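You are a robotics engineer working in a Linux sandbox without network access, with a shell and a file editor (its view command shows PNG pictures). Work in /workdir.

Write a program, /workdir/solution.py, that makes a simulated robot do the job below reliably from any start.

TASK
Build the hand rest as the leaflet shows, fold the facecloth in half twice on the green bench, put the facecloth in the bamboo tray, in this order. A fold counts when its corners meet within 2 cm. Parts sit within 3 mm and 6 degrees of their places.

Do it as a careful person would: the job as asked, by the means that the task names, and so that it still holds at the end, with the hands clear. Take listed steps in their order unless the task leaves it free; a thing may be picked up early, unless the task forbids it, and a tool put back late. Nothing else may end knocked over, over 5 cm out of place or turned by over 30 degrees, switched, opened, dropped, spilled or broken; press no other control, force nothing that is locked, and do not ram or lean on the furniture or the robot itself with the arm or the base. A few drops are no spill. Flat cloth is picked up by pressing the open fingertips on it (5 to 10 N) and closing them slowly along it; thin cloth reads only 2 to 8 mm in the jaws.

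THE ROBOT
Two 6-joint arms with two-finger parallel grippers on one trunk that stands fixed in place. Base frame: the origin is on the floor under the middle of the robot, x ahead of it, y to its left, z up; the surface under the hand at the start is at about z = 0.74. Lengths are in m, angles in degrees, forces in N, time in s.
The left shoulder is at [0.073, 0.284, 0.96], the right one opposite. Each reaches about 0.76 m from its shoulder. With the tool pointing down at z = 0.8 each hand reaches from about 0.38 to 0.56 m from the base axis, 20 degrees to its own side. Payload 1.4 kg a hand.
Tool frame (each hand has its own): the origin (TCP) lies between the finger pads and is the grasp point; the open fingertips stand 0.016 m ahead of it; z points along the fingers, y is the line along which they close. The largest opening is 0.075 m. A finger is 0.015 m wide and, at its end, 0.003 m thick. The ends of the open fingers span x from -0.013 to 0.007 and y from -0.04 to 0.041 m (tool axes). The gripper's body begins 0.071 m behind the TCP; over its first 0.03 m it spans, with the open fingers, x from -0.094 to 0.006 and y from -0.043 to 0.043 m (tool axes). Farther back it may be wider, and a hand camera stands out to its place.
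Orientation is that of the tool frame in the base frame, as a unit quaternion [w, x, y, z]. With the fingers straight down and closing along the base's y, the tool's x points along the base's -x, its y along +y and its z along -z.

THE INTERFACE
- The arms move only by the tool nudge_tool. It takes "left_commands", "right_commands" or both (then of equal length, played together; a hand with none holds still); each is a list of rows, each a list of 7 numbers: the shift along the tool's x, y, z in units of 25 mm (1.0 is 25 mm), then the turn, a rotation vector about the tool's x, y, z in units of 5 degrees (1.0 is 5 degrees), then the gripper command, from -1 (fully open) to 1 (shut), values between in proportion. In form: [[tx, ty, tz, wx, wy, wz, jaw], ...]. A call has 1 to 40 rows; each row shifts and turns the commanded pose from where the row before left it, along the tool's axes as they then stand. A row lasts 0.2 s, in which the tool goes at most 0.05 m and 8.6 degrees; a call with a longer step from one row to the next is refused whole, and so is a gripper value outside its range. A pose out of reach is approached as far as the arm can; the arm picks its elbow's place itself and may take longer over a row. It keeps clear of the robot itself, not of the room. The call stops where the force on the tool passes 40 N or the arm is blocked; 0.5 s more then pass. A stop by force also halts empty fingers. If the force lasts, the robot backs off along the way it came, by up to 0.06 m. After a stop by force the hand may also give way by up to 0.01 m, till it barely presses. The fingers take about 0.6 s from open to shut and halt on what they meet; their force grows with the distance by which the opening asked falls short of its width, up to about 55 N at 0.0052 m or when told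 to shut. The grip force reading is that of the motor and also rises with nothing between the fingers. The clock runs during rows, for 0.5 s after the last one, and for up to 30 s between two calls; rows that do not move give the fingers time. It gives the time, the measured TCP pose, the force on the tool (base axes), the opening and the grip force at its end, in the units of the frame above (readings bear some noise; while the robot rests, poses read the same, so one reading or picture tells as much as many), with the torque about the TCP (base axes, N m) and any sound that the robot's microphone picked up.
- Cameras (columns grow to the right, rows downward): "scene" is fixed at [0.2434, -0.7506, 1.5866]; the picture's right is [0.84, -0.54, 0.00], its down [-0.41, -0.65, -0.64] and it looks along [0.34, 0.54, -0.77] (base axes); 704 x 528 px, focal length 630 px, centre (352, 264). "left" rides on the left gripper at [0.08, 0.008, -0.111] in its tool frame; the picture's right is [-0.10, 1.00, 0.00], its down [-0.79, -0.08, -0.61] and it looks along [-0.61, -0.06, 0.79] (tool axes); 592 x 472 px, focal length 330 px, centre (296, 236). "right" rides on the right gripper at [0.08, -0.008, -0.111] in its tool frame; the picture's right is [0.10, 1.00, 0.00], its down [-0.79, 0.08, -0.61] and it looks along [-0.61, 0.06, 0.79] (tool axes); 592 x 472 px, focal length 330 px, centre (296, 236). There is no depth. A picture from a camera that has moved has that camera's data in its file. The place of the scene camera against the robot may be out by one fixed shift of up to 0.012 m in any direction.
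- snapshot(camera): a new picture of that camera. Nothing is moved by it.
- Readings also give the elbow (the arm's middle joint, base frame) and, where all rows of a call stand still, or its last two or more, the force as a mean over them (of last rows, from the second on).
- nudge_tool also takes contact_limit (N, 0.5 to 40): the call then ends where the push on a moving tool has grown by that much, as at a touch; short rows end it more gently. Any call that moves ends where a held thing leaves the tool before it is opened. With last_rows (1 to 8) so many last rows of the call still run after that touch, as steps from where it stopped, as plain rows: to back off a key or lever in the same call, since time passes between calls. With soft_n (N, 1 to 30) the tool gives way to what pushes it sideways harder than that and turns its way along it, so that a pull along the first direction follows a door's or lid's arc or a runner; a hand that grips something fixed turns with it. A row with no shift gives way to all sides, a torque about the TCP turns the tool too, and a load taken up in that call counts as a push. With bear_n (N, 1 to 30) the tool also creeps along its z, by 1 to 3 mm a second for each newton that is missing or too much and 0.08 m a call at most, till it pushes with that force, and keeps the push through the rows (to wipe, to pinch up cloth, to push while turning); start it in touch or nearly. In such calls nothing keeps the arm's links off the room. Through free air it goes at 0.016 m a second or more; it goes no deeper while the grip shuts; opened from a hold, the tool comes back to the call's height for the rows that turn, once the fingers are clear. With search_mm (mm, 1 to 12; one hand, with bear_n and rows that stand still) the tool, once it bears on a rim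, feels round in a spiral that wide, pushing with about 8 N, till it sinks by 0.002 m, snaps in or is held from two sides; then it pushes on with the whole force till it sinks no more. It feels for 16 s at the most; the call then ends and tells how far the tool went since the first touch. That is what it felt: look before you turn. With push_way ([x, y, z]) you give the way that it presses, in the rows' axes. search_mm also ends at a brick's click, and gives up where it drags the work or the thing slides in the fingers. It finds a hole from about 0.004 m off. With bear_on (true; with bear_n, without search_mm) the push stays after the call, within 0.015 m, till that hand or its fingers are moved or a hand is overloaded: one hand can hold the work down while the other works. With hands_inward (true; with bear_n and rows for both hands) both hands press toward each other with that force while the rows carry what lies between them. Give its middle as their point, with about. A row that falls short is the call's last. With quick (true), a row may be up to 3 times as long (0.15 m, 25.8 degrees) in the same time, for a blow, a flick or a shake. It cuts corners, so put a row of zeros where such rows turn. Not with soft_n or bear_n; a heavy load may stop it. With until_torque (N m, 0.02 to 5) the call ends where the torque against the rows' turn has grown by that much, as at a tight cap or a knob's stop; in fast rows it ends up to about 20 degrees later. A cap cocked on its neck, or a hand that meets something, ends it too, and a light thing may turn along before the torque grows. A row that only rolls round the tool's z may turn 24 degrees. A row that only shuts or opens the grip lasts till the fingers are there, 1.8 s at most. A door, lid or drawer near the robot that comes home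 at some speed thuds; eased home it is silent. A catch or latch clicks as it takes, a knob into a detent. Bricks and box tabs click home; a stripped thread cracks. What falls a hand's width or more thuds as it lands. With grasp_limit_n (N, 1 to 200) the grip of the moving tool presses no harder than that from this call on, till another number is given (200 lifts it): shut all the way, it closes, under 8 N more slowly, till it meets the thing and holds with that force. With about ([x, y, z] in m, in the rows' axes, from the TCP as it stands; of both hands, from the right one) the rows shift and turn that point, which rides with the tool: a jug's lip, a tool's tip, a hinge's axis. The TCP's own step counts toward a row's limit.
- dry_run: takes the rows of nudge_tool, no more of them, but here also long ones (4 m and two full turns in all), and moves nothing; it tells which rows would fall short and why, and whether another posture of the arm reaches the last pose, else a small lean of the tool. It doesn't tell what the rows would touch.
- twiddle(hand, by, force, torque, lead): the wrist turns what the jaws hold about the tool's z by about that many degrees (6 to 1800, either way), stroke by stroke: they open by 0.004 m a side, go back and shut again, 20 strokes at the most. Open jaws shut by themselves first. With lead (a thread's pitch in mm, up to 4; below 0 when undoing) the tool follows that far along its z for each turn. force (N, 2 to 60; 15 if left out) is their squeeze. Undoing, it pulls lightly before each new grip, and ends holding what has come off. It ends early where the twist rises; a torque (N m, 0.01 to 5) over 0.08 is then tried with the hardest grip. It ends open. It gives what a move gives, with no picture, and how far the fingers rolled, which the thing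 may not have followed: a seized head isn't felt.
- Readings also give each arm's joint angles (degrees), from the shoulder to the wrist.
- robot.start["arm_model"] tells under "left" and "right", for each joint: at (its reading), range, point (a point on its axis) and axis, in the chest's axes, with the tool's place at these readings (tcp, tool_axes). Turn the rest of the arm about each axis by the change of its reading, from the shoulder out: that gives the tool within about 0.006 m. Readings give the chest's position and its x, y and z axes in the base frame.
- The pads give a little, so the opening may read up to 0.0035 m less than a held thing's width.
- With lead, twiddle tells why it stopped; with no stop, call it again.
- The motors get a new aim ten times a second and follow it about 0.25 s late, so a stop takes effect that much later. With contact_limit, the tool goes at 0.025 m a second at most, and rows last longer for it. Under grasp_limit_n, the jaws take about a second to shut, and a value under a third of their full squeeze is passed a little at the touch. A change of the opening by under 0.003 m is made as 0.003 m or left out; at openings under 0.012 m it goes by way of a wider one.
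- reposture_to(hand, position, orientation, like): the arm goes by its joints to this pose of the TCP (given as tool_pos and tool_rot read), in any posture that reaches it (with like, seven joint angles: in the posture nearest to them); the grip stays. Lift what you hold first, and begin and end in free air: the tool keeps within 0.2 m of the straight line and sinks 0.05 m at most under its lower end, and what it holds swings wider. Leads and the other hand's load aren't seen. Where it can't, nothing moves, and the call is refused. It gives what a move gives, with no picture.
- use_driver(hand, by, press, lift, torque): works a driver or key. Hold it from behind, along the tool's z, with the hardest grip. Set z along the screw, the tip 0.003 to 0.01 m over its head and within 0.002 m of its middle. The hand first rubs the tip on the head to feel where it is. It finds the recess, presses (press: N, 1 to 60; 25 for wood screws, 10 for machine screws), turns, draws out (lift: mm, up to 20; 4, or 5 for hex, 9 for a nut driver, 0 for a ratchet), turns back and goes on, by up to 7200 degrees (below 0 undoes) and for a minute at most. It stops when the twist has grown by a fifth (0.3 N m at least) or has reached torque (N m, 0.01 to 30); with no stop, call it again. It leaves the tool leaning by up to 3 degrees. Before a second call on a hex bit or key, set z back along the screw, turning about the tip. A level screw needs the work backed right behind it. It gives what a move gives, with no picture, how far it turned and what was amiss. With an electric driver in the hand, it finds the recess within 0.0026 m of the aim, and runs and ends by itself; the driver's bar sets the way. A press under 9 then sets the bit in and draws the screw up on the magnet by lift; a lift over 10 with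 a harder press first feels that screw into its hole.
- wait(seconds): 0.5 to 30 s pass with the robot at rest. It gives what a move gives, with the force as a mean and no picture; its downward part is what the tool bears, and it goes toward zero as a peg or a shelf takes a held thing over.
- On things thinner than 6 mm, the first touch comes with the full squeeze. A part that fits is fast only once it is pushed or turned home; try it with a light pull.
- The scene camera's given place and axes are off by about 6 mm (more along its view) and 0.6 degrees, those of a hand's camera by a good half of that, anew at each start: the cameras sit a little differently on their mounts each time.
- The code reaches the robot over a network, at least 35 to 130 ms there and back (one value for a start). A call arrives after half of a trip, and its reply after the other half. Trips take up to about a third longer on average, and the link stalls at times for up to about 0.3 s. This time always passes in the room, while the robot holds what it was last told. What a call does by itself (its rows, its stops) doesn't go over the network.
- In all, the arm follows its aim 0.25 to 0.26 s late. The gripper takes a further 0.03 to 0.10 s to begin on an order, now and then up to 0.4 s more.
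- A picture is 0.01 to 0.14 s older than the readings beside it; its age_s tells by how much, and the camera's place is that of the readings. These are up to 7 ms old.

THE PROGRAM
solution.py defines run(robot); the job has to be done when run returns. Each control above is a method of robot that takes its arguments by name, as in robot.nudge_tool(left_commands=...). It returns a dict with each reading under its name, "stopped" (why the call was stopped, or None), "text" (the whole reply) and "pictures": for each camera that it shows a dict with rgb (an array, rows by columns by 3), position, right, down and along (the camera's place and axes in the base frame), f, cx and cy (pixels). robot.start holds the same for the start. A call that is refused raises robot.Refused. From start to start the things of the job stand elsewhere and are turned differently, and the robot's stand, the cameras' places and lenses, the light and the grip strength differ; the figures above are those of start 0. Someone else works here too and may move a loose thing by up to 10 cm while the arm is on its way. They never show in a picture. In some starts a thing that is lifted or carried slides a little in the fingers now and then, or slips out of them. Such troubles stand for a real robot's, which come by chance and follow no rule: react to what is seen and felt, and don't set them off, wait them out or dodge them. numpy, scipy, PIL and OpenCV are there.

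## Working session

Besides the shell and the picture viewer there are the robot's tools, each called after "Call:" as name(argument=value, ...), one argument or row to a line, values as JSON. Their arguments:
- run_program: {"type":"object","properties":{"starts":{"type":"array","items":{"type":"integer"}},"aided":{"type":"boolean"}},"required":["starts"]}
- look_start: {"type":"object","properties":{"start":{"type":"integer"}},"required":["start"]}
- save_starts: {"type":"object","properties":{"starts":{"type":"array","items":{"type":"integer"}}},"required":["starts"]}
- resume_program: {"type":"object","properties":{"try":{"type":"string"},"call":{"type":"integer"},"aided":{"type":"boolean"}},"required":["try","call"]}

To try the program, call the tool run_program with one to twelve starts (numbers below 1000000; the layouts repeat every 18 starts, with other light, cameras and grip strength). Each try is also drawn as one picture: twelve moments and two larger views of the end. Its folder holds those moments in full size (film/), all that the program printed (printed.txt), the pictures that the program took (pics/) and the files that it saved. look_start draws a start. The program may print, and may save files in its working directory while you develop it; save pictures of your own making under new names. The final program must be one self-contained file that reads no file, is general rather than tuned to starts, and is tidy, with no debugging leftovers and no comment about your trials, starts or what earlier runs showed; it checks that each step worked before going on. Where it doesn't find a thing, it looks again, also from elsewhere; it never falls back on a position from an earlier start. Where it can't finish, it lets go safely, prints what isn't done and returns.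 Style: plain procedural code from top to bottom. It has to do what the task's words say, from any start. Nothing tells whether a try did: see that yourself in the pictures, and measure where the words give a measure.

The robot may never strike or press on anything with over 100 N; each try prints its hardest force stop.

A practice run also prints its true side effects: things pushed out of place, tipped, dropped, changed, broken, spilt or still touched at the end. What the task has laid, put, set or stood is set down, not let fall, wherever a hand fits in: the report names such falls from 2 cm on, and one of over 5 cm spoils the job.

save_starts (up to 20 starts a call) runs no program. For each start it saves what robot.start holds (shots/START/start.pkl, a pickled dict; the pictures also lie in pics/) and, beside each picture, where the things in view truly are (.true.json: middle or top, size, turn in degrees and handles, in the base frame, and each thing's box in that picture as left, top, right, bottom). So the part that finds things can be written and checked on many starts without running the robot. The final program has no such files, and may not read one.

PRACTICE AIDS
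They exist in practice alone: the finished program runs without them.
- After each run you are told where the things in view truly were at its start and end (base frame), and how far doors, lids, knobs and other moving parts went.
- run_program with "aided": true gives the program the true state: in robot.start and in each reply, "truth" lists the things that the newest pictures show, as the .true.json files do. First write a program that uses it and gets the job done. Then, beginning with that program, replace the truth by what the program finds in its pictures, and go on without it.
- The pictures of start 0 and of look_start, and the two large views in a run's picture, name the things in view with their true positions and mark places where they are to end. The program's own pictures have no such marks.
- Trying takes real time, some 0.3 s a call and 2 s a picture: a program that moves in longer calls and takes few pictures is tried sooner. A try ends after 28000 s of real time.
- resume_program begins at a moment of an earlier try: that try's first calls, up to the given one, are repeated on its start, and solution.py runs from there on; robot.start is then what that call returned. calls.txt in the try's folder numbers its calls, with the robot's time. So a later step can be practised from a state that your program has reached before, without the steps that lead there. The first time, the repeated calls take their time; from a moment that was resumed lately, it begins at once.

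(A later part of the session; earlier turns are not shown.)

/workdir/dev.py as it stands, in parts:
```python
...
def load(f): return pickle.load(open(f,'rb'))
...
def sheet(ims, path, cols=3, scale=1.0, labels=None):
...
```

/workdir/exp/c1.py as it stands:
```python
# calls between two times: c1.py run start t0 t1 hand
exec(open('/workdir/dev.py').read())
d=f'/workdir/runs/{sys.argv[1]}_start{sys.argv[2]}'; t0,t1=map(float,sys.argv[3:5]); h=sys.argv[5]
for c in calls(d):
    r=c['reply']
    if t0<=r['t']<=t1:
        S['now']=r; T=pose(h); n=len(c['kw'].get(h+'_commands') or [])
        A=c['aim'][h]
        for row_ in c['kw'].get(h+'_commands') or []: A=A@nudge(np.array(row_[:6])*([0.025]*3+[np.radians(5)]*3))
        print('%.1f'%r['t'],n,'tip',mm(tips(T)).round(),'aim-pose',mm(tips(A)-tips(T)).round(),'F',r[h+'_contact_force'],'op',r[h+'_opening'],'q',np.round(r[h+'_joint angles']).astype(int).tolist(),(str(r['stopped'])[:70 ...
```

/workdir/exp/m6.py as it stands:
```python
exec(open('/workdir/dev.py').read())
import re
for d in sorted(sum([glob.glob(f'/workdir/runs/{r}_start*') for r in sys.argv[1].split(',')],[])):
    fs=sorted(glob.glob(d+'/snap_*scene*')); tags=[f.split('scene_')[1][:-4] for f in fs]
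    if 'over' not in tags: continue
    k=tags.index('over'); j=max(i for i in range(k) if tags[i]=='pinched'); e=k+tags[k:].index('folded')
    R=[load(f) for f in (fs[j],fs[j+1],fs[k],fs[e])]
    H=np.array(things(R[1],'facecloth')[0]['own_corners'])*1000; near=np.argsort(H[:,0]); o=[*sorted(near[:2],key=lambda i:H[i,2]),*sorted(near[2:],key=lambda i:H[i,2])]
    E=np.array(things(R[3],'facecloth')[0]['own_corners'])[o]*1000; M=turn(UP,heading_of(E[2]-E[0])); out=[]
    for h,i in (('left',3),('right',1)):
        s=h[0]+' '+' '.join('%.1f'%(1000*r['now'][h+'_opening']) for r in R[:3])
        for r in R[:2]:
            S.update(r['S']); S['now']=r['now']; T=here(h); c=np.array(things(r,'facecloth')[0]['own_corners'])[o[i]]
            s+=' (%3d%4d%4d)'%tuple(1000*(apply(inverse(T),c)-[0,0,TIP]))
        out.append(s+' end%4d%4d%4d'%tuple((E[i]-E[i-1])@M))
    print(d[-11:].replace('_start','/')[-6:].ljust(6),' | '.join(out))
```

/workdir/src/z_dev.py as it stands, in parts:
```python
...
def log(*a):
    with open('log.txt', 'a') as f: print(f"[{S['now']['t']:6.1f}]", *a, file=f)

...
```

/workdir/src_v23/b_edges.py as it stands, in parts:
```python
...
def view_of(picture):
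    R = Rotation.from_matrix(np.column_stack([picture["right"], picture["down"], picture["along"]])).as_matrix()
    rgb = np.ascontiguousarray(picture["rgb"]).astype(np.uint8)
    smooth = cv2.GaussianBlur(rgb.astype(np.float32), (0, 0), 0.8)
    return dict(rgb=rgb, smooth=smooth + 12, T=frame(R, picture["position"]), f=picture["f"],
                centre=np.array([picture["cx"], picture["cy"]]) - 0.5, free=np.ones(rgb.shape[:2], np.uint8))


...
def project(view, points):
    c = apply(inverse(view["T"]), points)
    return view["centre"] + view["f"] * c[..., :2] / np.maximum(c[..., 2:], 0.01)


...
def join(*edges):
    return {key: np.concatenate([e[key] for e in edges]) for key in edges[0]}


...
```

```bash
cd /workdir; cat > exp/m8.py <<'EOF'
# one line per step of the cloth work
import re,glob,sys
for d in sorted(sum([glob.glob(f'/workdir/runs/{r}_start*') for r in sys.argv[1].split(',')],[])):
    if len(sys.argv)>2 and d.split('start')[-1] not in sys.argv[2].split(','): continue
    out=[]; act=''
    for l in open(d+'/log.txt'):
        m=re.match(r'\[ *([\d.]+)\] +(\S+) ?(.*)',l)
        if not m: continue
        t,k,rest=float(m[1]),m[2],m[3]
        if k=='pull': act='p'
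        elif k=='turn': act='H'
        elif k=='strip': act='F1'
        elif k=='drag': act='F2'
        elif k=='PEEL': w=rest.split(); act+='%s%s(%s%.1f'%('T' if w[0]=='left' and w[1]=='2' else 'K',w[2],'' if w[3]=='True' else '!',1000*float(w[4]))
        elif k in('hanging','turned'): act+='>%.1f)'%(1000*float(rest))
        elif k=='cut': act+='*'
        elif k=='FAILED': out.append('FAILED '+rest[:40])
        elif k=='TRUTH' and rest.split()[0] in('state','folded','undone','stowed','end'):
            o=rest.split()[2]; s=sorted(eval(re.search(r'sides (\[.*?\])',rest)[1]))
            if act or not out: out.append('%s%s%s'%(act+':' if act else '','%d'%(100*float(o)) if o!='None' else '?','[%d,%d]'%((s[0],s[1]) if act.startswith('F1') else (s[2],s[3])) if act[:1]=='F' else '')+('@%d'%t if act[:1] in'FKT' else ''))
            act=''
    print(d.split('start')[-1],' '.join(out))
EOF
python3 exp/m8.py 038; python3 exp/k58.py 038
```

```text
101 48@26 p:55 p**:64 p:66 H:79 H:100 H:100 F1:53[21,24]@496 F2:28[21,23]@567 K1(!75.1:28@579 K0(!75.1:28@591 K1(!75.1:28@603 p:31 p:32 p*:31 p:31 p**:30 p*:31 p:30 p*:31 pK0(4.1>3.8)*:38 p:41 p:43 H:56 H:99 H:100 F1*:55[21,37]@1206 FAILED the folds did not come out right
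103 48@38 p:60 p:70 H:64 p:66 p:74 H:70 H:64 p:70 pK0(4.3>4.1):36 p:40 p:41 p:41 p:42 p:42 p:43 p:43 H:62 H:86 H:100 F1:52[8,14]@859 FAILED the folds did not come out right
105 46@35 p:73 H:56 p:59 p:62 p:60 p:62 H:72 H:99 H:100 H:100 H:96 H:100 F1*:46[57,57]@740 FAILED the folds did not come out right
106 48@35 p:69 H:67 H:83 H:99 H:100 H:98 F1*:47[40,43]@503 T0(4.2>4.2):61@539 FAILED Traceback (most recent call last):
90 48@39 p:70 p:72 H:78 H:92 F1:46[31,33]@316 T1(3.8>3.8):65@366 H:100 F1:52[17,20]@510 F2:27[24,25]@596 K0(2.9>2.8):46@649 FAILED the folds did not come out right
91 43@36 p:56 p:66 H*:48 p:51 p:56 H*:63 H*:63 p**K1(!39.8:63 p:75 p:75 H:97 H*:100 F1:53[19,29]@767 FAILED the folds did not come out right
92 51@27 p:63 p:64 p:65 p:65 H:73 H:100 F1*:53[7,10]@342 T1(3.7>3.7):69@389 H:73 p:73 p:73 p:73 p:73 p:70 H:86 H:100 F1:56[37,57]@816 FAILED the folds did not come out right
93 45@37 p:67 p:74 H:64 H:98 H:100 F1:48[16,21]@363 T0(3.5>3.5):65@396 H:89 H:100 F1:53[15,32]@615 F2:30[28,31]@680 K1(2.5>2.5):55@748 FAILED the folds did not come out right
94 48@34 p:64 p:70 p:71 H:75 H:100 F1:53[14,15]@353 T0(2.4>2.4):68@391 H:74 p:73 p:72 p:72 p:72 p:73 p:73 p:74 pK1(3.6>3.3):44 H:56 H:100 F1:52[16,18]@903 F2:28[32,34]@969 FAILED the folds did not come out right
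96 48@42 p:56 p:65 p:87 p:87 H:100 F1:52[15,17]@294 F2:28[23,28]@359 K0(!75.0:28@381 K1(!75.0:28@403 K0(!75.0:28@425 p:28 p:28 p:27 p:28 p:28 p:28 p:28 p:28 pK1(5.6>3.4):35 p:36 p:39 H:46 H:40 p:42 H:90 H:100 F1:53[16,19]@1112 FAILED the folds did not come out right
97 50@30 p:60 p:59 p:65 H:73 H:92 H:100 F1:52[16,16]@383 F2:28[26,37]@455 K0(2.5>2.5):48@514 p:50 H:43 H:79 H:100 F1:53[20,24]@828 FAILED the folds did not come out right
99 47@45 p:55 H:99 F1:53[15,19]@212 F2:28[18,19]@279 K1(!39.9:28@374 K0(3.8>3.5):49@428 T1(2.4>2.4):68@465 H:100 F1:53[11,35]@615 T0(2.4>2.4):62@654 FAILED the folds did not come out right
038 101  fold1 F  17, 14 N  18, -6 | fold2 d  14, 11 inner-Ftop   1,-19 outer-Flow   4, -9 inner-outer  11,  1 sides 19 all 23
038 90   fold1 F  10,  7 N  15, -2 | fold2 d   6,  5 inner-Ftop  -1, -4 outer-Flow -18,  0 inner-outer  23,  1 sides 23 all 25
038 93   fold1 F   9,  3 N  15,-23 | fold2 d   6,  4 inner-Ftop   0,-27 outer-Flow -10, -5 inner-outer  17,-16 sides 27 all 27
038 94   fold1 F   5, -5 N  11,-13 | fold2 d   5,-10 inner-Ftop  19, 14 outer-Flow  10, 25 inner-outer  14,-21 sides 27 all 36
038 96   fold1 F   4,  8 N  14, -4 | fold2 d   6,  8 inner-Ftop   7,  2 outer-Flow -12,  5 inner-outer  26,  5 sides 26 all 26
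038 97   fold1 F  11,  0 N  10, -9 | fold2 d  13,  0 inner-Ftop   5, 12 outer-Flow   5, 21 inner-outer  13, -8 sides 22 all 22
038 99   fold1 F  14,  6 N  15,  0 | fold2 d  15,  6 inner-Ftop   2,  6 outer-Flow   8,  2 inner-outer  10, 10 sides 17 all 22
```

```bash
cd /workdir; grep -v "room\|TRUTH\|pair" runs/038_start106/log.txt | cut -c1-170 | tail -32; echo; grep -v "room\|TRUTH" runs/038_start105/log.txt | cut -c1-150 | grep "shape\|pair\|target\|strip\|marks\|miss\|cut\|STEER\|FIT" | tail -32
```

```text
[ 539.9] shape [255. 290. 112. 304.] [220. 261.] area 230
[ 539.9] target [0.44 0.09] cost 21 of 21
[ 543.0]   seize left 9 [-2.5 -2.5]
[ 548.7]   touched left [-0.4  0.8  0.8] 2.8
[ 552.8]   shut left [ 7.4 -3.3 -1.6] [-0.9, 1.2, 6.3] 0.0061
[ 559.8]   seize right 15 [-2.5  7.5]
[ 565.9]   touched right [-0.9  2.6 -0.1] 4.2
[ 570.0]   shut right [7.  2.1 0.8] [-2.4, 0.4, 7.1] 0.0046
[ 571.6]   turn left 56 24
[ 571.6]   turn right 67 13
[ 575.8]   STEERED right [15. 15.] [0. 1. 0.]
[ 576.9]   cut short: ['joint 4 at its end (1 is at the shoulder']
[ 598.2]   survey left None
[ 606.2]   survey left None
[ 611.9]   survey left None
[ 622.6]   survey right None
[ 634.2]   survey left None
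[ 643.7]   survey right None
[ 643.7] FAILED Traceback (most recent call last):
  File "solution.py", line 2296, in run
    if S.get('skip'): park(hand); meet_tray(other(hand)); fold_twice(survey()); return  #dev
                                                          ~~~~~~~~~~^^^^^^^^^^
  File "solution.py", line 2237, in fold_twice
    cloth = survey(first_fold(flatten(cloth)))
                              ~~~~~~~^^^^^^^
  File "solution.py", line 2225, in flatten
    cloth = survey(where)
  File "solution.py", line 1393, in survey
    target, classes = spots.pop(0), None
                      ~~~~~~~~~^^^
IndexError: pop from empty list


[ 399.2] pair 2 5 yaw -14
[ 399.2] pair 2 5 yaw -15
[ 399.2] target [0.44 0.2 ] cost 37 of 37
[ 399.2] pair 2 5 yaw -14
[ 463.1] shape [293. 286. 298. 298.] [307. 280.] area 297
[ 463.1] pair 1 5 yaw -20
[ 463.1] pair 2 5 yaw -15
[ 463.1] target [0.44 0.2 ] cost 37 of 37
[ 463.1] pair 1 5 yaw -20
[ 531.5] shape [295. 281. 295. 297.] [302. 282.] area 298
[ 531.5] pair 2 5 yaw -16
[ 531.5] pair 2 5 yaw -15
[ 531.5] target [0.44 0.2 ] cost 37 of 37
[ 531.5] pair 2 5 yaw -16
[ 599.1] shape [274. 310. 272. 298.] [284. 293.] area 292
[ 599.1] pair 2 11 yaw -10
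[ 599.1] pair 2 5 yaw -15
[ 599.1] target [0.44 0.18] cost 33 of 33
[ 599.1] pair 2 11 yaw -10
[ 667.1] shape [295. 287. 284. 294.] [291. 289.] area 296
[ 667.1] pair 2 6 yaw -11
[ 667.1] strip [30 15  0] 233 [95.467  0.12 ]
[ 667.1] pair 2 6 yaw -11
[ 719.8]   marks [(None, 0.0038), ([42.5, 5.0], 0.0027)]
[ 722.5]   marks [([17.5, 10.0], 0.0027)]
[ 724.3]   marks [([10.0, -2.5], 0.0027)]
[ 726.2]   cut short: ['the arm is stretched; short by 0.005 m and 0.0 degrees']
[ 727.4]   miss [([4.4, -0.5, -2.3], 0.0038), ([-3.2, -1.5, -2.1], 0.0027)]
[ 740.7] FIT 1 [319.  121.9   4.9] [18.9] [321.5 137.2]
[ 740.7] FIT 1 [319.  121.9   4.9] [18.9] [321.5 137.2]
[ 740.7] FIT 1 [319.  121.9   4.9] [18.9] [321.5 137.2]
[ 740.7] FIT 2 [319.  121.9   4.9] [18.9] [321.5 137.2]
```

```bash
cd /workdir; rm -f pics/a.png; cat > exp/m9.py <<'EOF'
# scene crops: m9.py run start t0 t1 [tags]
exec(open('/workdir/dev.py').read())
ims=[];labels=[]
for spec in sys.argv[2:]:
    s,t0,t1,*tags=spec.split(':')
    for f in sorted(glob.glob(f'/workdir/runs/{sys.argv[1]}_start{s}/snap_*scene*')):
        r=load(f)
        if float(t0)<=r['now']['t']<=float(t1) and (not tags or r['tag'] in tags):
            v=view_of(r['pic']); c=project(v,np.array([[0.45,0.12,0.8]]))[0]; x,y=np.clip(c[:2]-[150,130],0,[704-300,528-260]).astype(int)
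            ims.append(v['rgb'][y:y+260,x:x+300]); labels.append('%s %s %d'%(s,r['tag'],r['now']['t']))
sheet(ims,'/workdir/pics/a.png',5,1,labels)
EOF
python3 exp/m9.py 038 106:440:700 105:680:745
```

```text
(no output)
```

View /workdir/pics/a.png

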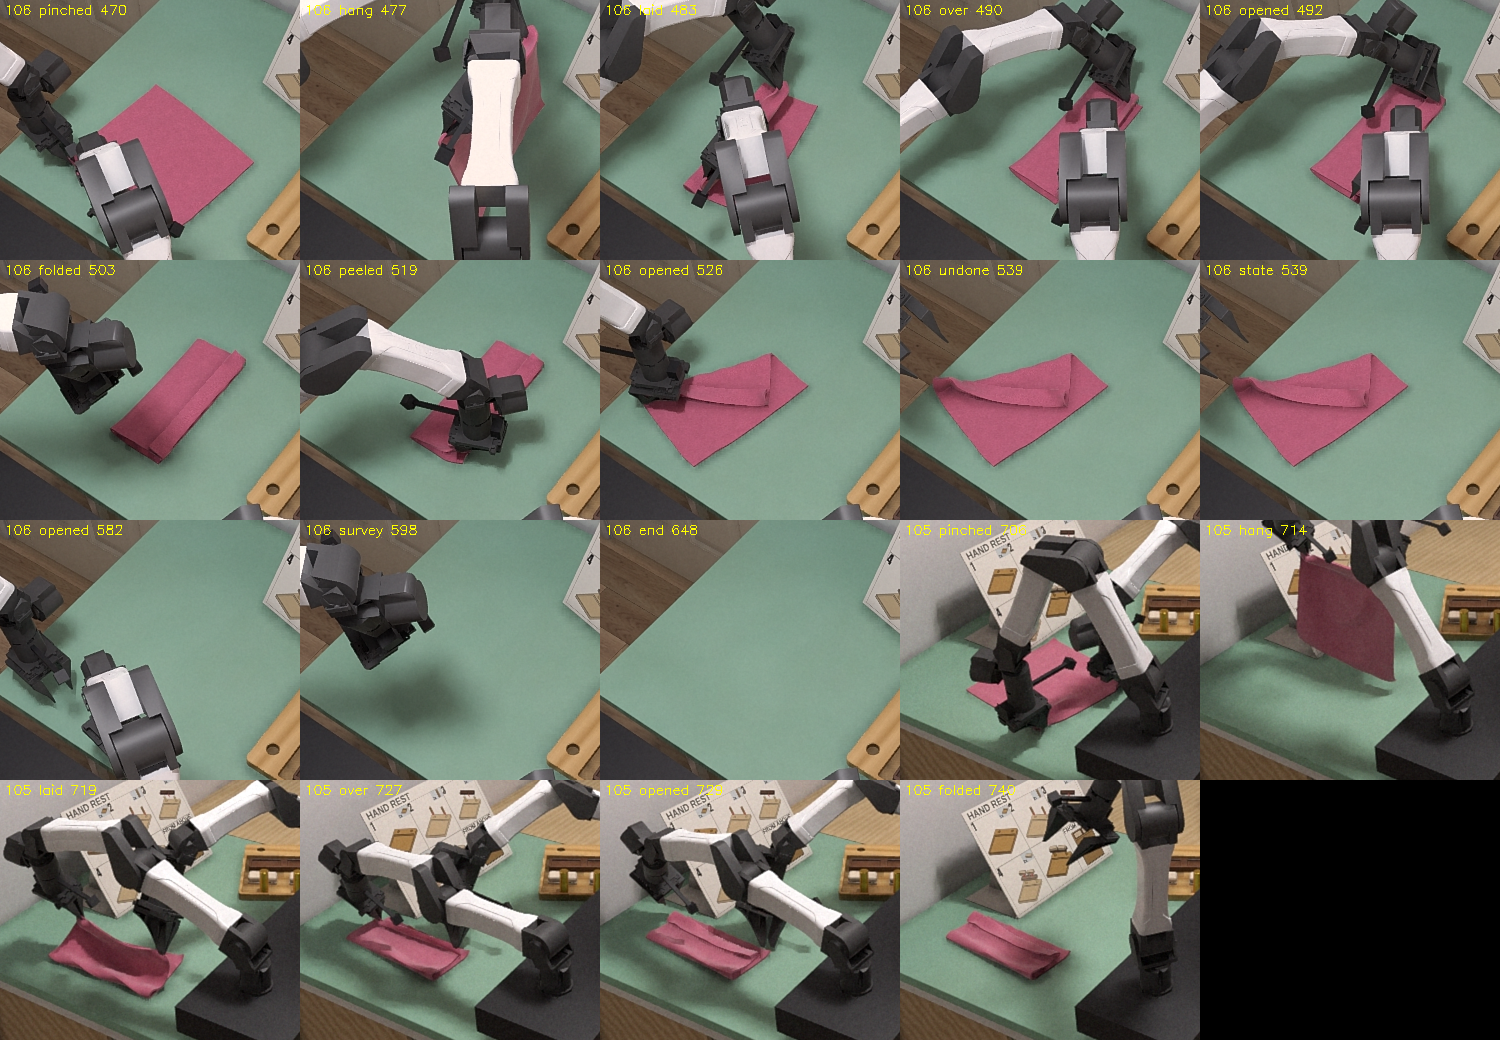

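```bash
cd /workdir; rm -f pics/a.png; python3 - <<'EOF'
exec(open('/workdir/dev.py').read())
ims=[];labels=[]
for run,s,t0,t1 in (('038',106,465,492),('038',105,700,729),('038',90,280,306)):
    for f in sorted(glob.glob(f'/workdir/runs/{run}_start{s}/snap_*')):
        r=load(f)
        if t0<=r['now']['t']<=t1 and r['cam']!='scene' and r['tag']!='hover':
            ims.append(r['pic']['rgb']); labels.append('%s %s %s %d'%(s,r['cam'],r['tag'],r['now']['t']))
sheet(ims,'/workdir/pics/a.png',5,0.5,labels)
EOF
for s in 106 105 90; do grep "TRUTH \(pinched\|hang\|laid\|over\|opened\|folded\)\|marks\|miss\|strip" runs/038_start$s/log.txt | head -11 | sed 's/sides.*//' | cut -c1-160; done
```

```text
[ 102.4] TRUTH opened open 0.7 top 0.773 [[382, 251, 743], [398, 45, 750], [662, 82, 743], [606, 290, 746]] 
[ 125.4] TRUTH opened open 0.71 top 0.772 [[383, 251, 743], [389, 56, 743], [662, 82, 743], [606, 290, 746]] 
[ 153.4] TRUTH opened open 0.66 top 0.775 [[580, 180, 744], [513, 5, 762], [352, -12, 749], [372, 182, 746]] 
[ 211.1] TRUTH opened open 0.82 top 0.769 [[308, 246, 743], [324, 15, 743], [565, -5, 761], [599, 188, 748]] 
[ 281.6] TRUTH opened open 0.98 top 0.762 [[595, 177, 744], [576, -111, 743], [281, -77, 746], [299, 192, 743]] 
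[ 340.8] TRUTH opened open 0.98 top 0.763 [[340, 277, 743], [263, -11, 747], [553, -46, 743], [622, 190, 751]] 
[ 413.1] TRUTH opened open 0.98 top 0.75 [[598, 203, 746], [546, -70, 743], [257, -30, 743], [312, 260, 743]] 
[ 431.2] strip [31  0  1] 180 [44.     0.075]
[ 470.7] TRUTH pinched open 0.96 top 0.761 [[582, 222, 744], [535, -71, 743], [270, -7, 761], [322, 252, 745]] 
[ 477.7] TRUTH hang open 0.13 top 1.063 [[613, 6, 798], [323, -39, 777], [315, -11, 1063], [582, 13, 1055]] 
[ 483.4] TRUTH laid open 0.51 top 0.836 [[610, 74, 745], [319, 24, 743], [305, 111, 829], [574, 131, 826]] 
[ 125.1] TRUTH opened open 0.54 top 0.775 [[565, 305, 749], [557, 159, 774], [450, 179, 743], [435, 348, 743]] 
[ 310.6] TRUTH opened open 0.66 top 0.78 [[333, 287, 743], [335, 94, 750], [490, 66, 761], [592, 269, 768]] 
[ 377.1] TRUTH opened open 0.99 top 0.758 [[621, 289, 743], [555, 28, 753], [266, 75, 743], [337, 364, 743]] 
[ 444.9] TRUTH opened open 1.0 top 0.753 [[373, 391, 743], [271, 115, 743], [550, 17, 743], [646, 293, 753]] 
[ 509.2] TRUTH opened open 1.0 top 0.751 [[629, 303, 744], [553, 24, 751], [269, 99, 743], [346, 385, 743]] 
[ 576.7] TRUTH opened open 0.96 top 0.765 [[341, 359, 743], [299, 69, 743], [572, 14, 755], [632, 292, 743]] 
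[ 644.4] TRUTH opened open 1.0 top 0.754 [[626, 273, 744], [565, -10, 754], [280, 43, 743], [336, 336, 743]] 
[ 667.1] strip [30 15  0] 233 [95.467  0.12 ]
[ 706.9] TRUTH pinched open 0.94 top 0.758 [[605, 288, 744], [561, -1, 754], [295, 59, 747], [350, 324, 744]] 
[ 714.0] TRUTH hang open 0.11 top 1.065 [[621, 137, 810], [332, 126, 770], [311, 139, 1052], [575, 136, 1058]] 
[ 719.8] TRUTH laid open 0.52 top 0.841 [[624, 219, 744], [338, 171, 754], [313, 264, 818], [582, 256, 829]] 
[ 127.0] TRUTH opened open 0.71 top 0.771 [[318, 279, 744], [276, 72, 754], [547, 123, 743], [543, 317, 745]] 
[ 159.0] TRUTH opened open 0.78 top 0.777 [[547, 125, 747], [576, -117, 756], [312, -153, 743], [352, 142, 745]] 
[ 221.7] TRUTH opened open 0.92 top 0.753 [[339, 150, 743], [347, -144, 743], [597, -144, 747], [597, 145, 753]] 
[ 245.4] strip [30 -3  1] 160 [34.667  0.075]
[ 277.4] TRUTH pinched open 0.86 top 0.764 [[342, 144, 745], [360, -135, 742], [575, -158, 744], [593, 137, 753]] 
[ 284.1] TRUTH hang open 0.16 top 1.067 [[578, -10, 1064], [312, -40, 1026], [309, -55, 795], [601, -22, 816]] 
[ 289.8] TRUTH laid open 0.46 top 0.844 [[572, 105, 833], [307, 82, 792], [299, 17, 744], [593, 48, 753]] 
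[ 289.8]   marks [(None, 0.0036), ([-6.6, 42.5], 0.0038)]
[ 291.8]   marks [([0.0, 0.0], 0.0038)]
[ 293.4]   marks [([0.0, 0.0], 0.0038)]
[ 296.4]   miss [([3.8, 0.1, 2.4], 0.0036), ([-5.9, -3.3, -0.4], 0.0038)]
```

View /workdir/pics/a.png

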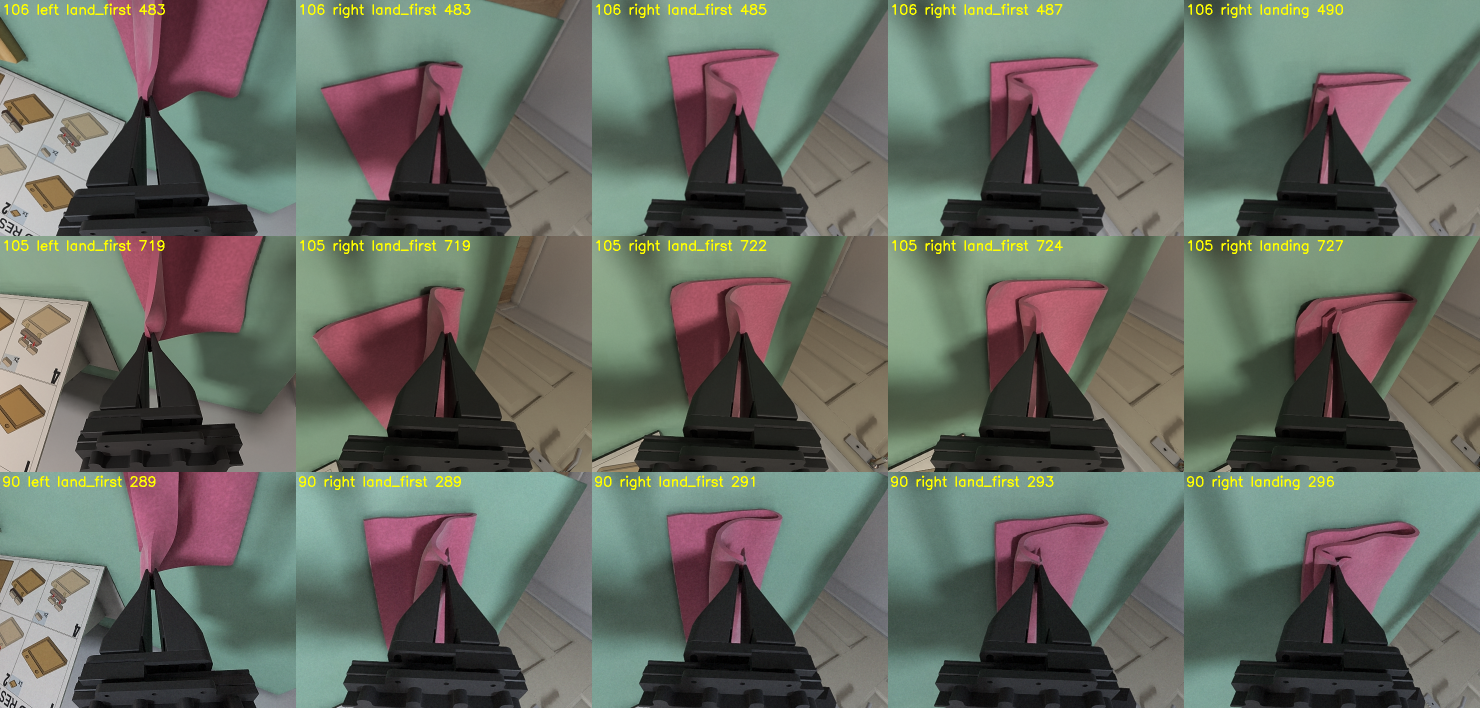

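```bash
cd /workdir; for s in 90 93 94 96 97 99 101; do echo -n "$s: "; grep "crease z\| drag" runs/038_start$s/log.txt | sed 's/.*crease //; s/ 0\.00[0-9]* 0.00.*//; s/.*drag/drag/; s/(np.*//' | tr '\n' '|'; echo; done; python3 exp/k60.py 038; python3 exp/m6.py 038; for s in 96 101 99; do grep -A4 "FIT 2" runs/038_start$s/log.txt | grep -v "FIT 1" | head -5 | cut -c1-150; done; grep "shape\|pair\|pull \|target" runs/038_start94/log.txt | awk '$2+0>450 && $2+0<560' | cut -c1-130
```

```text
90: drag 0.075 0.253 [13.5 89.1  0. ] [30, 30] inset [31.6] |z 71 far 81/-3 rear 77/0 D 155 side 30/-4|z 36 far 58/-3 rear 103/0 D 146 side 30/-7|
93: drag 0.06 0.254 [-6.7 58.3  0. ] [44, 27] inset [30.1] |z 70 far 77/7 rear 82/5 D 154 side 38/5|z 38 far 54/8 rear 109/1 D 147 side 40/5|
94: drag 0.12 0.204 [ 0.  73.8  0. ] [35, 31] inset [34.] |z 73 far 87/-3 rear 85/0 D 168 side 25/1|z 64 far 67/-3 rear 106/-3 D 163 side 32/-3|z 65 far 53/-6 rear 114/-3 D 156 side 35/-3|
96: drag 0.105 0.209 [-8.1 82.5  0. ] [37, 29] inset [31.7] |z 73 far 101/-1 rear 89/0 D 186 side 33/0|z 67 far 56/-1 rear 119/-2 D 165 side 29/1|
97: drag 0.075 0.237 [ 2.5 73.1  0. ] [37, 30] inset [39.7] |z 74 far 87/2 rear 85/2 D 167 None|z 63 far 67/2 rear 93/-2 D 152 None|
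99: drag 0.075 0.243 [ 1.2 78.9  0. ] [36, 30] inset [36.7] |z 73 far 99/2 rear 86/0 D 180 side 38/2|z 66 far 55/2 rear 112/-3 D 158 side 39/1|z 37 far 39/1 rear 138/-7 D 156 side 45/-1|
101: drag 0.15 0.175 [-1.1 75.4  0. ] [36, 30] inset [29.1] |z 71 far 83/2 rear 84/0 D 162 None|z 66 far 71/2 rear 98/-2 D 160 side 47/0|z 61 far 58/1 rear 111/0 D 156 side 35/-1|
038 101 N 18  -6 pin out  -5 -13   8 in   1 -28   8|ove out  -8  -7   3 in   9 -16   2 F   3 -14 z 18|end out  11 -21 in  22 -19 F   6 -11
038 90 N 15  -2 pin out  11 -16  -4 in   8 -21  11|ove out   7 -15   0 in   7 -21  15 F  35 -26 z 20|end out  14 -28 in  38 -27 F  33 -27
038 93 N 15 -23 pin out  -1 -34   4 in   0 -57  22|ove out  -5 -25   7 in  20 -45  11 F  26 -24 z 20|end out  16 -30 in  33 -47 F  26 -24
038 94 N 11 -13 pin out  -1 -22  -3 in   4 -40  10|ove out  -3 -18  -6 in   8 -33   2 F   2 -31 z 19|end out  16  -9 in  30 -31 F   5 -35
038 96 N 14  -4 pin out   3 -30   0 in   2 -31  10|ove out   0 -31  -4 in   0 -33   4 F  38 -44 z 22|end out  36 -39 in  62 -33 F  49 -45
038 97 N 10  -9 pin out  -2 -33  -3 in  -4 -41  20|ove out  -6 -29  -5 in  -5 -41  16 F  17 -61 z 21|end out  27 -38 in  41 -46 F  22 -59
038 99 N 15   0 pin out   3 -28   0 in   4 -31  10|ove out   0 -26   0 in   5 -32   6 F   7 -47 z 19|end out  24 -45 in  35 -35 F  16 -48
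38/101 l 2.3 2.3 2.3 (-23  15 -16) (-14   8 -26) end  17  14   8 | r 3.2 2.9 2.9 ( 15   4 -11) ( 29   4  -9) end  18  -6   5
38/103 l 3.5 3.5 3.5 (-17  -2  -7) (-25   7 -12) end   8   4  10 | r 2.6 2.6 2.6 ( 15 -18  -8) (  9   0  -9) end   4  -3   5
38/105 l 3.8 3.8 3.8 (-10 -11  -2) (-16  -8  -3) end  18  53   7 | r 2.7 2.7 2.7 ( 25  -1  -7) ( 14  -5 -10) end  13  54  12
38/106 l 4.5 4.5 4.6 (-13  12  -2) ( -6  -3  -5) end  13  31  25 | r 2.6 2.6 2.6 ( 14   7 -20) ( 18  -3 -20) end  12  32  20
038/90 l 3.7 3.7 3.6 (-16   3  -6) (-19  -1  -8) end   3  31   8 | r 4.2 3.8 3.8 ( 14 -21  11) (  8  -4  22) end  10   4  29
038/91 l 2.8 2.5 2.5 (-14   6  -2) ( -5  -6  -4) end   5  20  20 | r 5.6 2.5 2.5 ( 32  16  -7) ( 39   0  -7) end  17   0   6
038/92 l 3.0 2.7 2.7 (-17   6 -12) (-13  -1 -15) end   4   1   6 | r 2.5 2.5 2.5 ( 22   6 -15) ( 25   1 -13) end   7  -3   5
038/93 l 2.7 2.7 2.7 (-16  -4  -2) (-11  -1  -2) end  -2  -3  21 | r 2.5 2.5 2.5 ( 31   0 -12) ( 31   0 -14) end  11  -8   7
038/94 l 2.4 2.4 2.4 (-17  14  -9) (-14   3 -17) end  13   3   5 | r 5.4 2.4 2.4 ( 24  -6 -13) ( 26  -3 -13) end  13  -2   6
038/96 l 2.6 2.4 2.4 ( -6 -15  -1) (-12 -11   1) end   4   8  11 | r 2.4 2.4 2.4 ( 16   0 -11) (  6  -4 -11) end  14  -4   6
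038/97 l 2.5 2.5 2.5 (-16  -3 -14) (-15 -13 -13) end  11   0  12 | r 2.5 2.5 2.5 ( 37   1  -9) ( 28  -4 -10) end  10  -9   7
038/99 l 2.4 2.4 2.4 (-21 -10  -6) (-25  -2  -6) end  14   6  10 | r 3.2 3.2 3.2 ( 24  -4 -11) ( 19  -4  -8) end  15   0   3
[ 359.2] FIT 2 [167.1 152.1   9.5] [10.9] [169.7 159.9]
[ 370.1]   seize right 94 [ 5.4 30.7]
[ 370.1]   replanned 440
[ 370.1]   seize right 414 None
[ 370.1] PEEL right 4 0 False 0.075
[ 567.4] FIT 2 [161.7 165.1   5.5] [15.8] [167.4 171.2]
[ 573.1]   seize right 431 None
[ 573.1] PEEL right 4 1 False 0.0751
[ 573.1] TRUTH peeled open 0.29 top 0.772 [[493, 211, 743], [498, 202, 764], [509, 205, 746], [506, 224, 748]] sides [23, 21, 19, 19] 
[ 579.1]   survey left (0.0262, 0, array([0.4501, 0.2631]))
[ 279.4] FIT 2 [158.6 155.9   5.6] [14.9] [165.3 162.1]
[ 290.4]   seize right 27 [-9.9 25.7]
[ 298.1]   touched right [ 1.7  0.9 -4.5] 3.4
[ 309.4]   shut right [ 2.8  2.  -8.4] [0.7, 0.4, 5.3] 0.0
[ 313.1] TRUTH opened open 0.27 top 0.773 [[567, -9, 751], [577, 5, 755], [575, 0, 747], [562, -10, 743]] sides [18, 10, 17, 9] 
[ 457.9] shape [158. 289. 252. 309.] [278. 228.] area 252
[ 457.9] pair 332 31 yaw -9
[ 457.9] pair 2 6 yaw -10
[ 457.9] target [0.44 0.17] cost 30 of 30
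[ 457.9] pull [-35, -25, -7, 41, -3, 284, -105, -77] [0.33 0.22] [0.33 0.33]
[ 478.8] shape [159. 296. 253. 303.] [271. 237.] area 251
[ 478.8] pair 438 74 yaw -28
[ 478.8] pair 1 5 yaw -20
[ 478.8] target [0.45 0.2 ] cost 36 of 30
[ 478.8] pull [-29, -18, -24, 5, -11, 301, -51, 39] [0.34 0.32] [0.37 0.37]
[ 501.5] shape [164. 294. 261. 291.] [269. 237.] area 250
[ 501.5] pair 127 650 yaw -38
[ 501.5] pair 1 10 yaw -25
[ 501.5] target [0.46 0.21] cost 40 of 30
[ 501.5] pull [-22, -7, -30, -5, -14, 316, -36, 126] [0.36 0.36] [0.39 0.39]
[ 522.6] shape [167. 295. 248. 289.] [268. 234.] area 249
[ 522.6] pair 90 1092 yaw -47
[ 522.6] pair 1 17 yaw -30
[ 522.6] target [0.46 0.22] cost 51 of 30
[ 522.6] pull [-22, -4, -31, -9, -14, 335, -36, 220] [0.38 0.38] [0.4 0.4]
[ 551.8] shape [167. 294. 261. 287.] [269. 236.] area 250
[ 551.8] pair 84 1303 yaw -51
[ 551.8] pair 1 31 yaw -40
[ 551.8] target [0.47 0.22] cost 64 of 30
[ 551.8] pull [-12, 11, -35, -16, -17, 300, -32, 314] [0.43 0.1 ] [0.49 0.03]
```

```bash
cd /workdir; grep -n "def feel_bench" -A14 src/*.py | cut -d- -f3- | head -20; python3 exp/c1.py 038 106 570 584 left | cut -c1-170; python3 exp/c1.py 038 99 290 313 right | cut -c1-150; grep "shape" runs/038_start90/log.txt | head -5 | tail -1; grep -h "strip" runs/038_start{96,101,91,92}/log.txt
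```

```text
src/d_calib.py:117:def feel_bench(hand, height):
    """Learn from fingertips that bear on something at this height."""
    def tip_height(x):
        return apply(true_pose(hand, pose(hand), x), [0, 0, TIP])[2]
    H = np.array([tip_height(S["x"] + 1e-6 * e) - tip_height(S["x"]) for e in np.eye(len(S["x"]))]) / 1e-6
    gain = S["P"] @ H / (H @ S["P"] @ H + 0.004 ** 2)
    S["x"] = S["x"] + gain * (height - tip_height(S["x"]))
    S["P"] = S["P"] - np.outer(gain, H @ S["P"])
570.0 0 tip [356. 346. 752.] aim-pose [-5.  1. 13.] F [0.3, 0.4, -0.4] op 0.0032 q [-19, 35, 0, 114, 36, 82, 38]  
571.6 0 tip [356. 346. 752.] aim-pose [-5.  1. 13.] F [0.7, -0.3, -0.2] op 0.0032 q [-19, 35, 0, 114, 36, 82, 38]  
575.8 18 tip [ 261.  222. 1034.] aim-pose [ 4.  2. 17.] F [0.6, 0.5, 1.0] op 0.0029 q [-6, -26, 0, 114, 78, 71, 75]  
576.9 24 tip [ 276.  217. 1016.] aim-pose [ 304.  -46. -258.] F [-0.2, -0.6, -2.2] op 0.003 q [-2, -17, 0, 112, 78, 74, 79]  SHORT
580.7 16 tip [282. 218. 772.] aim-pose [-8.  0. -2.] F [-1.6, -0.5, 0.2] op 0.003 q [1, 14, 0, 142, 26, 78, 81]  
582.9 3 tip [279. 219. 770.] aim-pose [-6. -1. -0.] F [-0.7, 0.6, 0.7] op 0.0398 q [1, 15, 0, 142, 26, 79, 81]  
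290.4 17 tip [551.   2. 839.] aim-pose [ 0. -2. -4.] F [-5.8, -3.0, -1.2] op 0.0749 q [30, 62, 0, 41, 52, 85, -7]  
292.6 7 tip [542.  24. 789.] aim-pose [ 0.  0. -3.] F [0.9, 0.8, -0.7] op 0.036 q [33, 66, 0, 45, 44, 86, -5]  
294.0 4 tip [542.  25. 779.] aim-pose [-0.  1. -5.] F [-1.7, -1.8, -0.3] op 0.036 q [33, 66, 0, 46, 42, 86, -4]  
295.7 5 tip [544.  26. 765.] aim-pose [-1.  0. -6.] F [-0.4, -0.1, 0.6] op 0.036 q [33, 68, 0, 47, 40, 86, -4]  
296.9 3 tip [544.  27. 762.] aim-pose [-1. -0. -8.] F [-6.8, -3.4, 1.6] op 0.036 q [33, 68, 0, 47, 40, 86, -4]  
298.1 3 tip [544.  27. 761.] aim-pose [ -2.  -1. -12.] F [-1.2, -1.0, 3.4] op 0.036 q [33, 68, 0, 47, 39, 86, -4]  
300.0 6 tip [544.  25. 758.] aim-pose [-16.  -8. -29.] F [-5.7, -3.2, 5.6] op 0.036 q [33, 68, 0, 47, 40, 86, -4]  
308.5 7 tip [545.  28. 757.] aim-pose [-17. -12. -28.] F [0.8, 0.3, 5.0] op 0.0 q [33, 68, 0, 47, 39, 86, -4]  
309.4 1 tip [545.  28. 757.] aim-pose [-17. -12. -28.] F [0.7, 0.4, 5.3] op 0.0 q [33, 68, 0, 47, 39, 86, -4]  
311.4 6 tip [547.  28. 762.] aim-pose [-3. -0. -8.] F [4.0, 3.4, 0.3] op 0.0 q [33, 68, 0, 47, 39, 86, -4]  
[ 245.4] shape [295. 270. 298. 270.] [283. 284.] area 286
[ 213.9] strip [32  6  1] 201 [70.613  0.105]
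[1037.2] strip [32  8  1] 208 [80.08   0.105]
[ 425.3] strip [29 17  1] 349 [117.49   0.12]
[1138.7] strip [30 16  1] 251 [116.454   0.12 ]
[ 693.6] strip [30 16  1] 251 [116.469   0.12 ]
[ 266.5] strip [32  3  1] 192 [60.08   0.105]
[ 739.4] strip [32  2  1] 193 [55.92  0.09]
```

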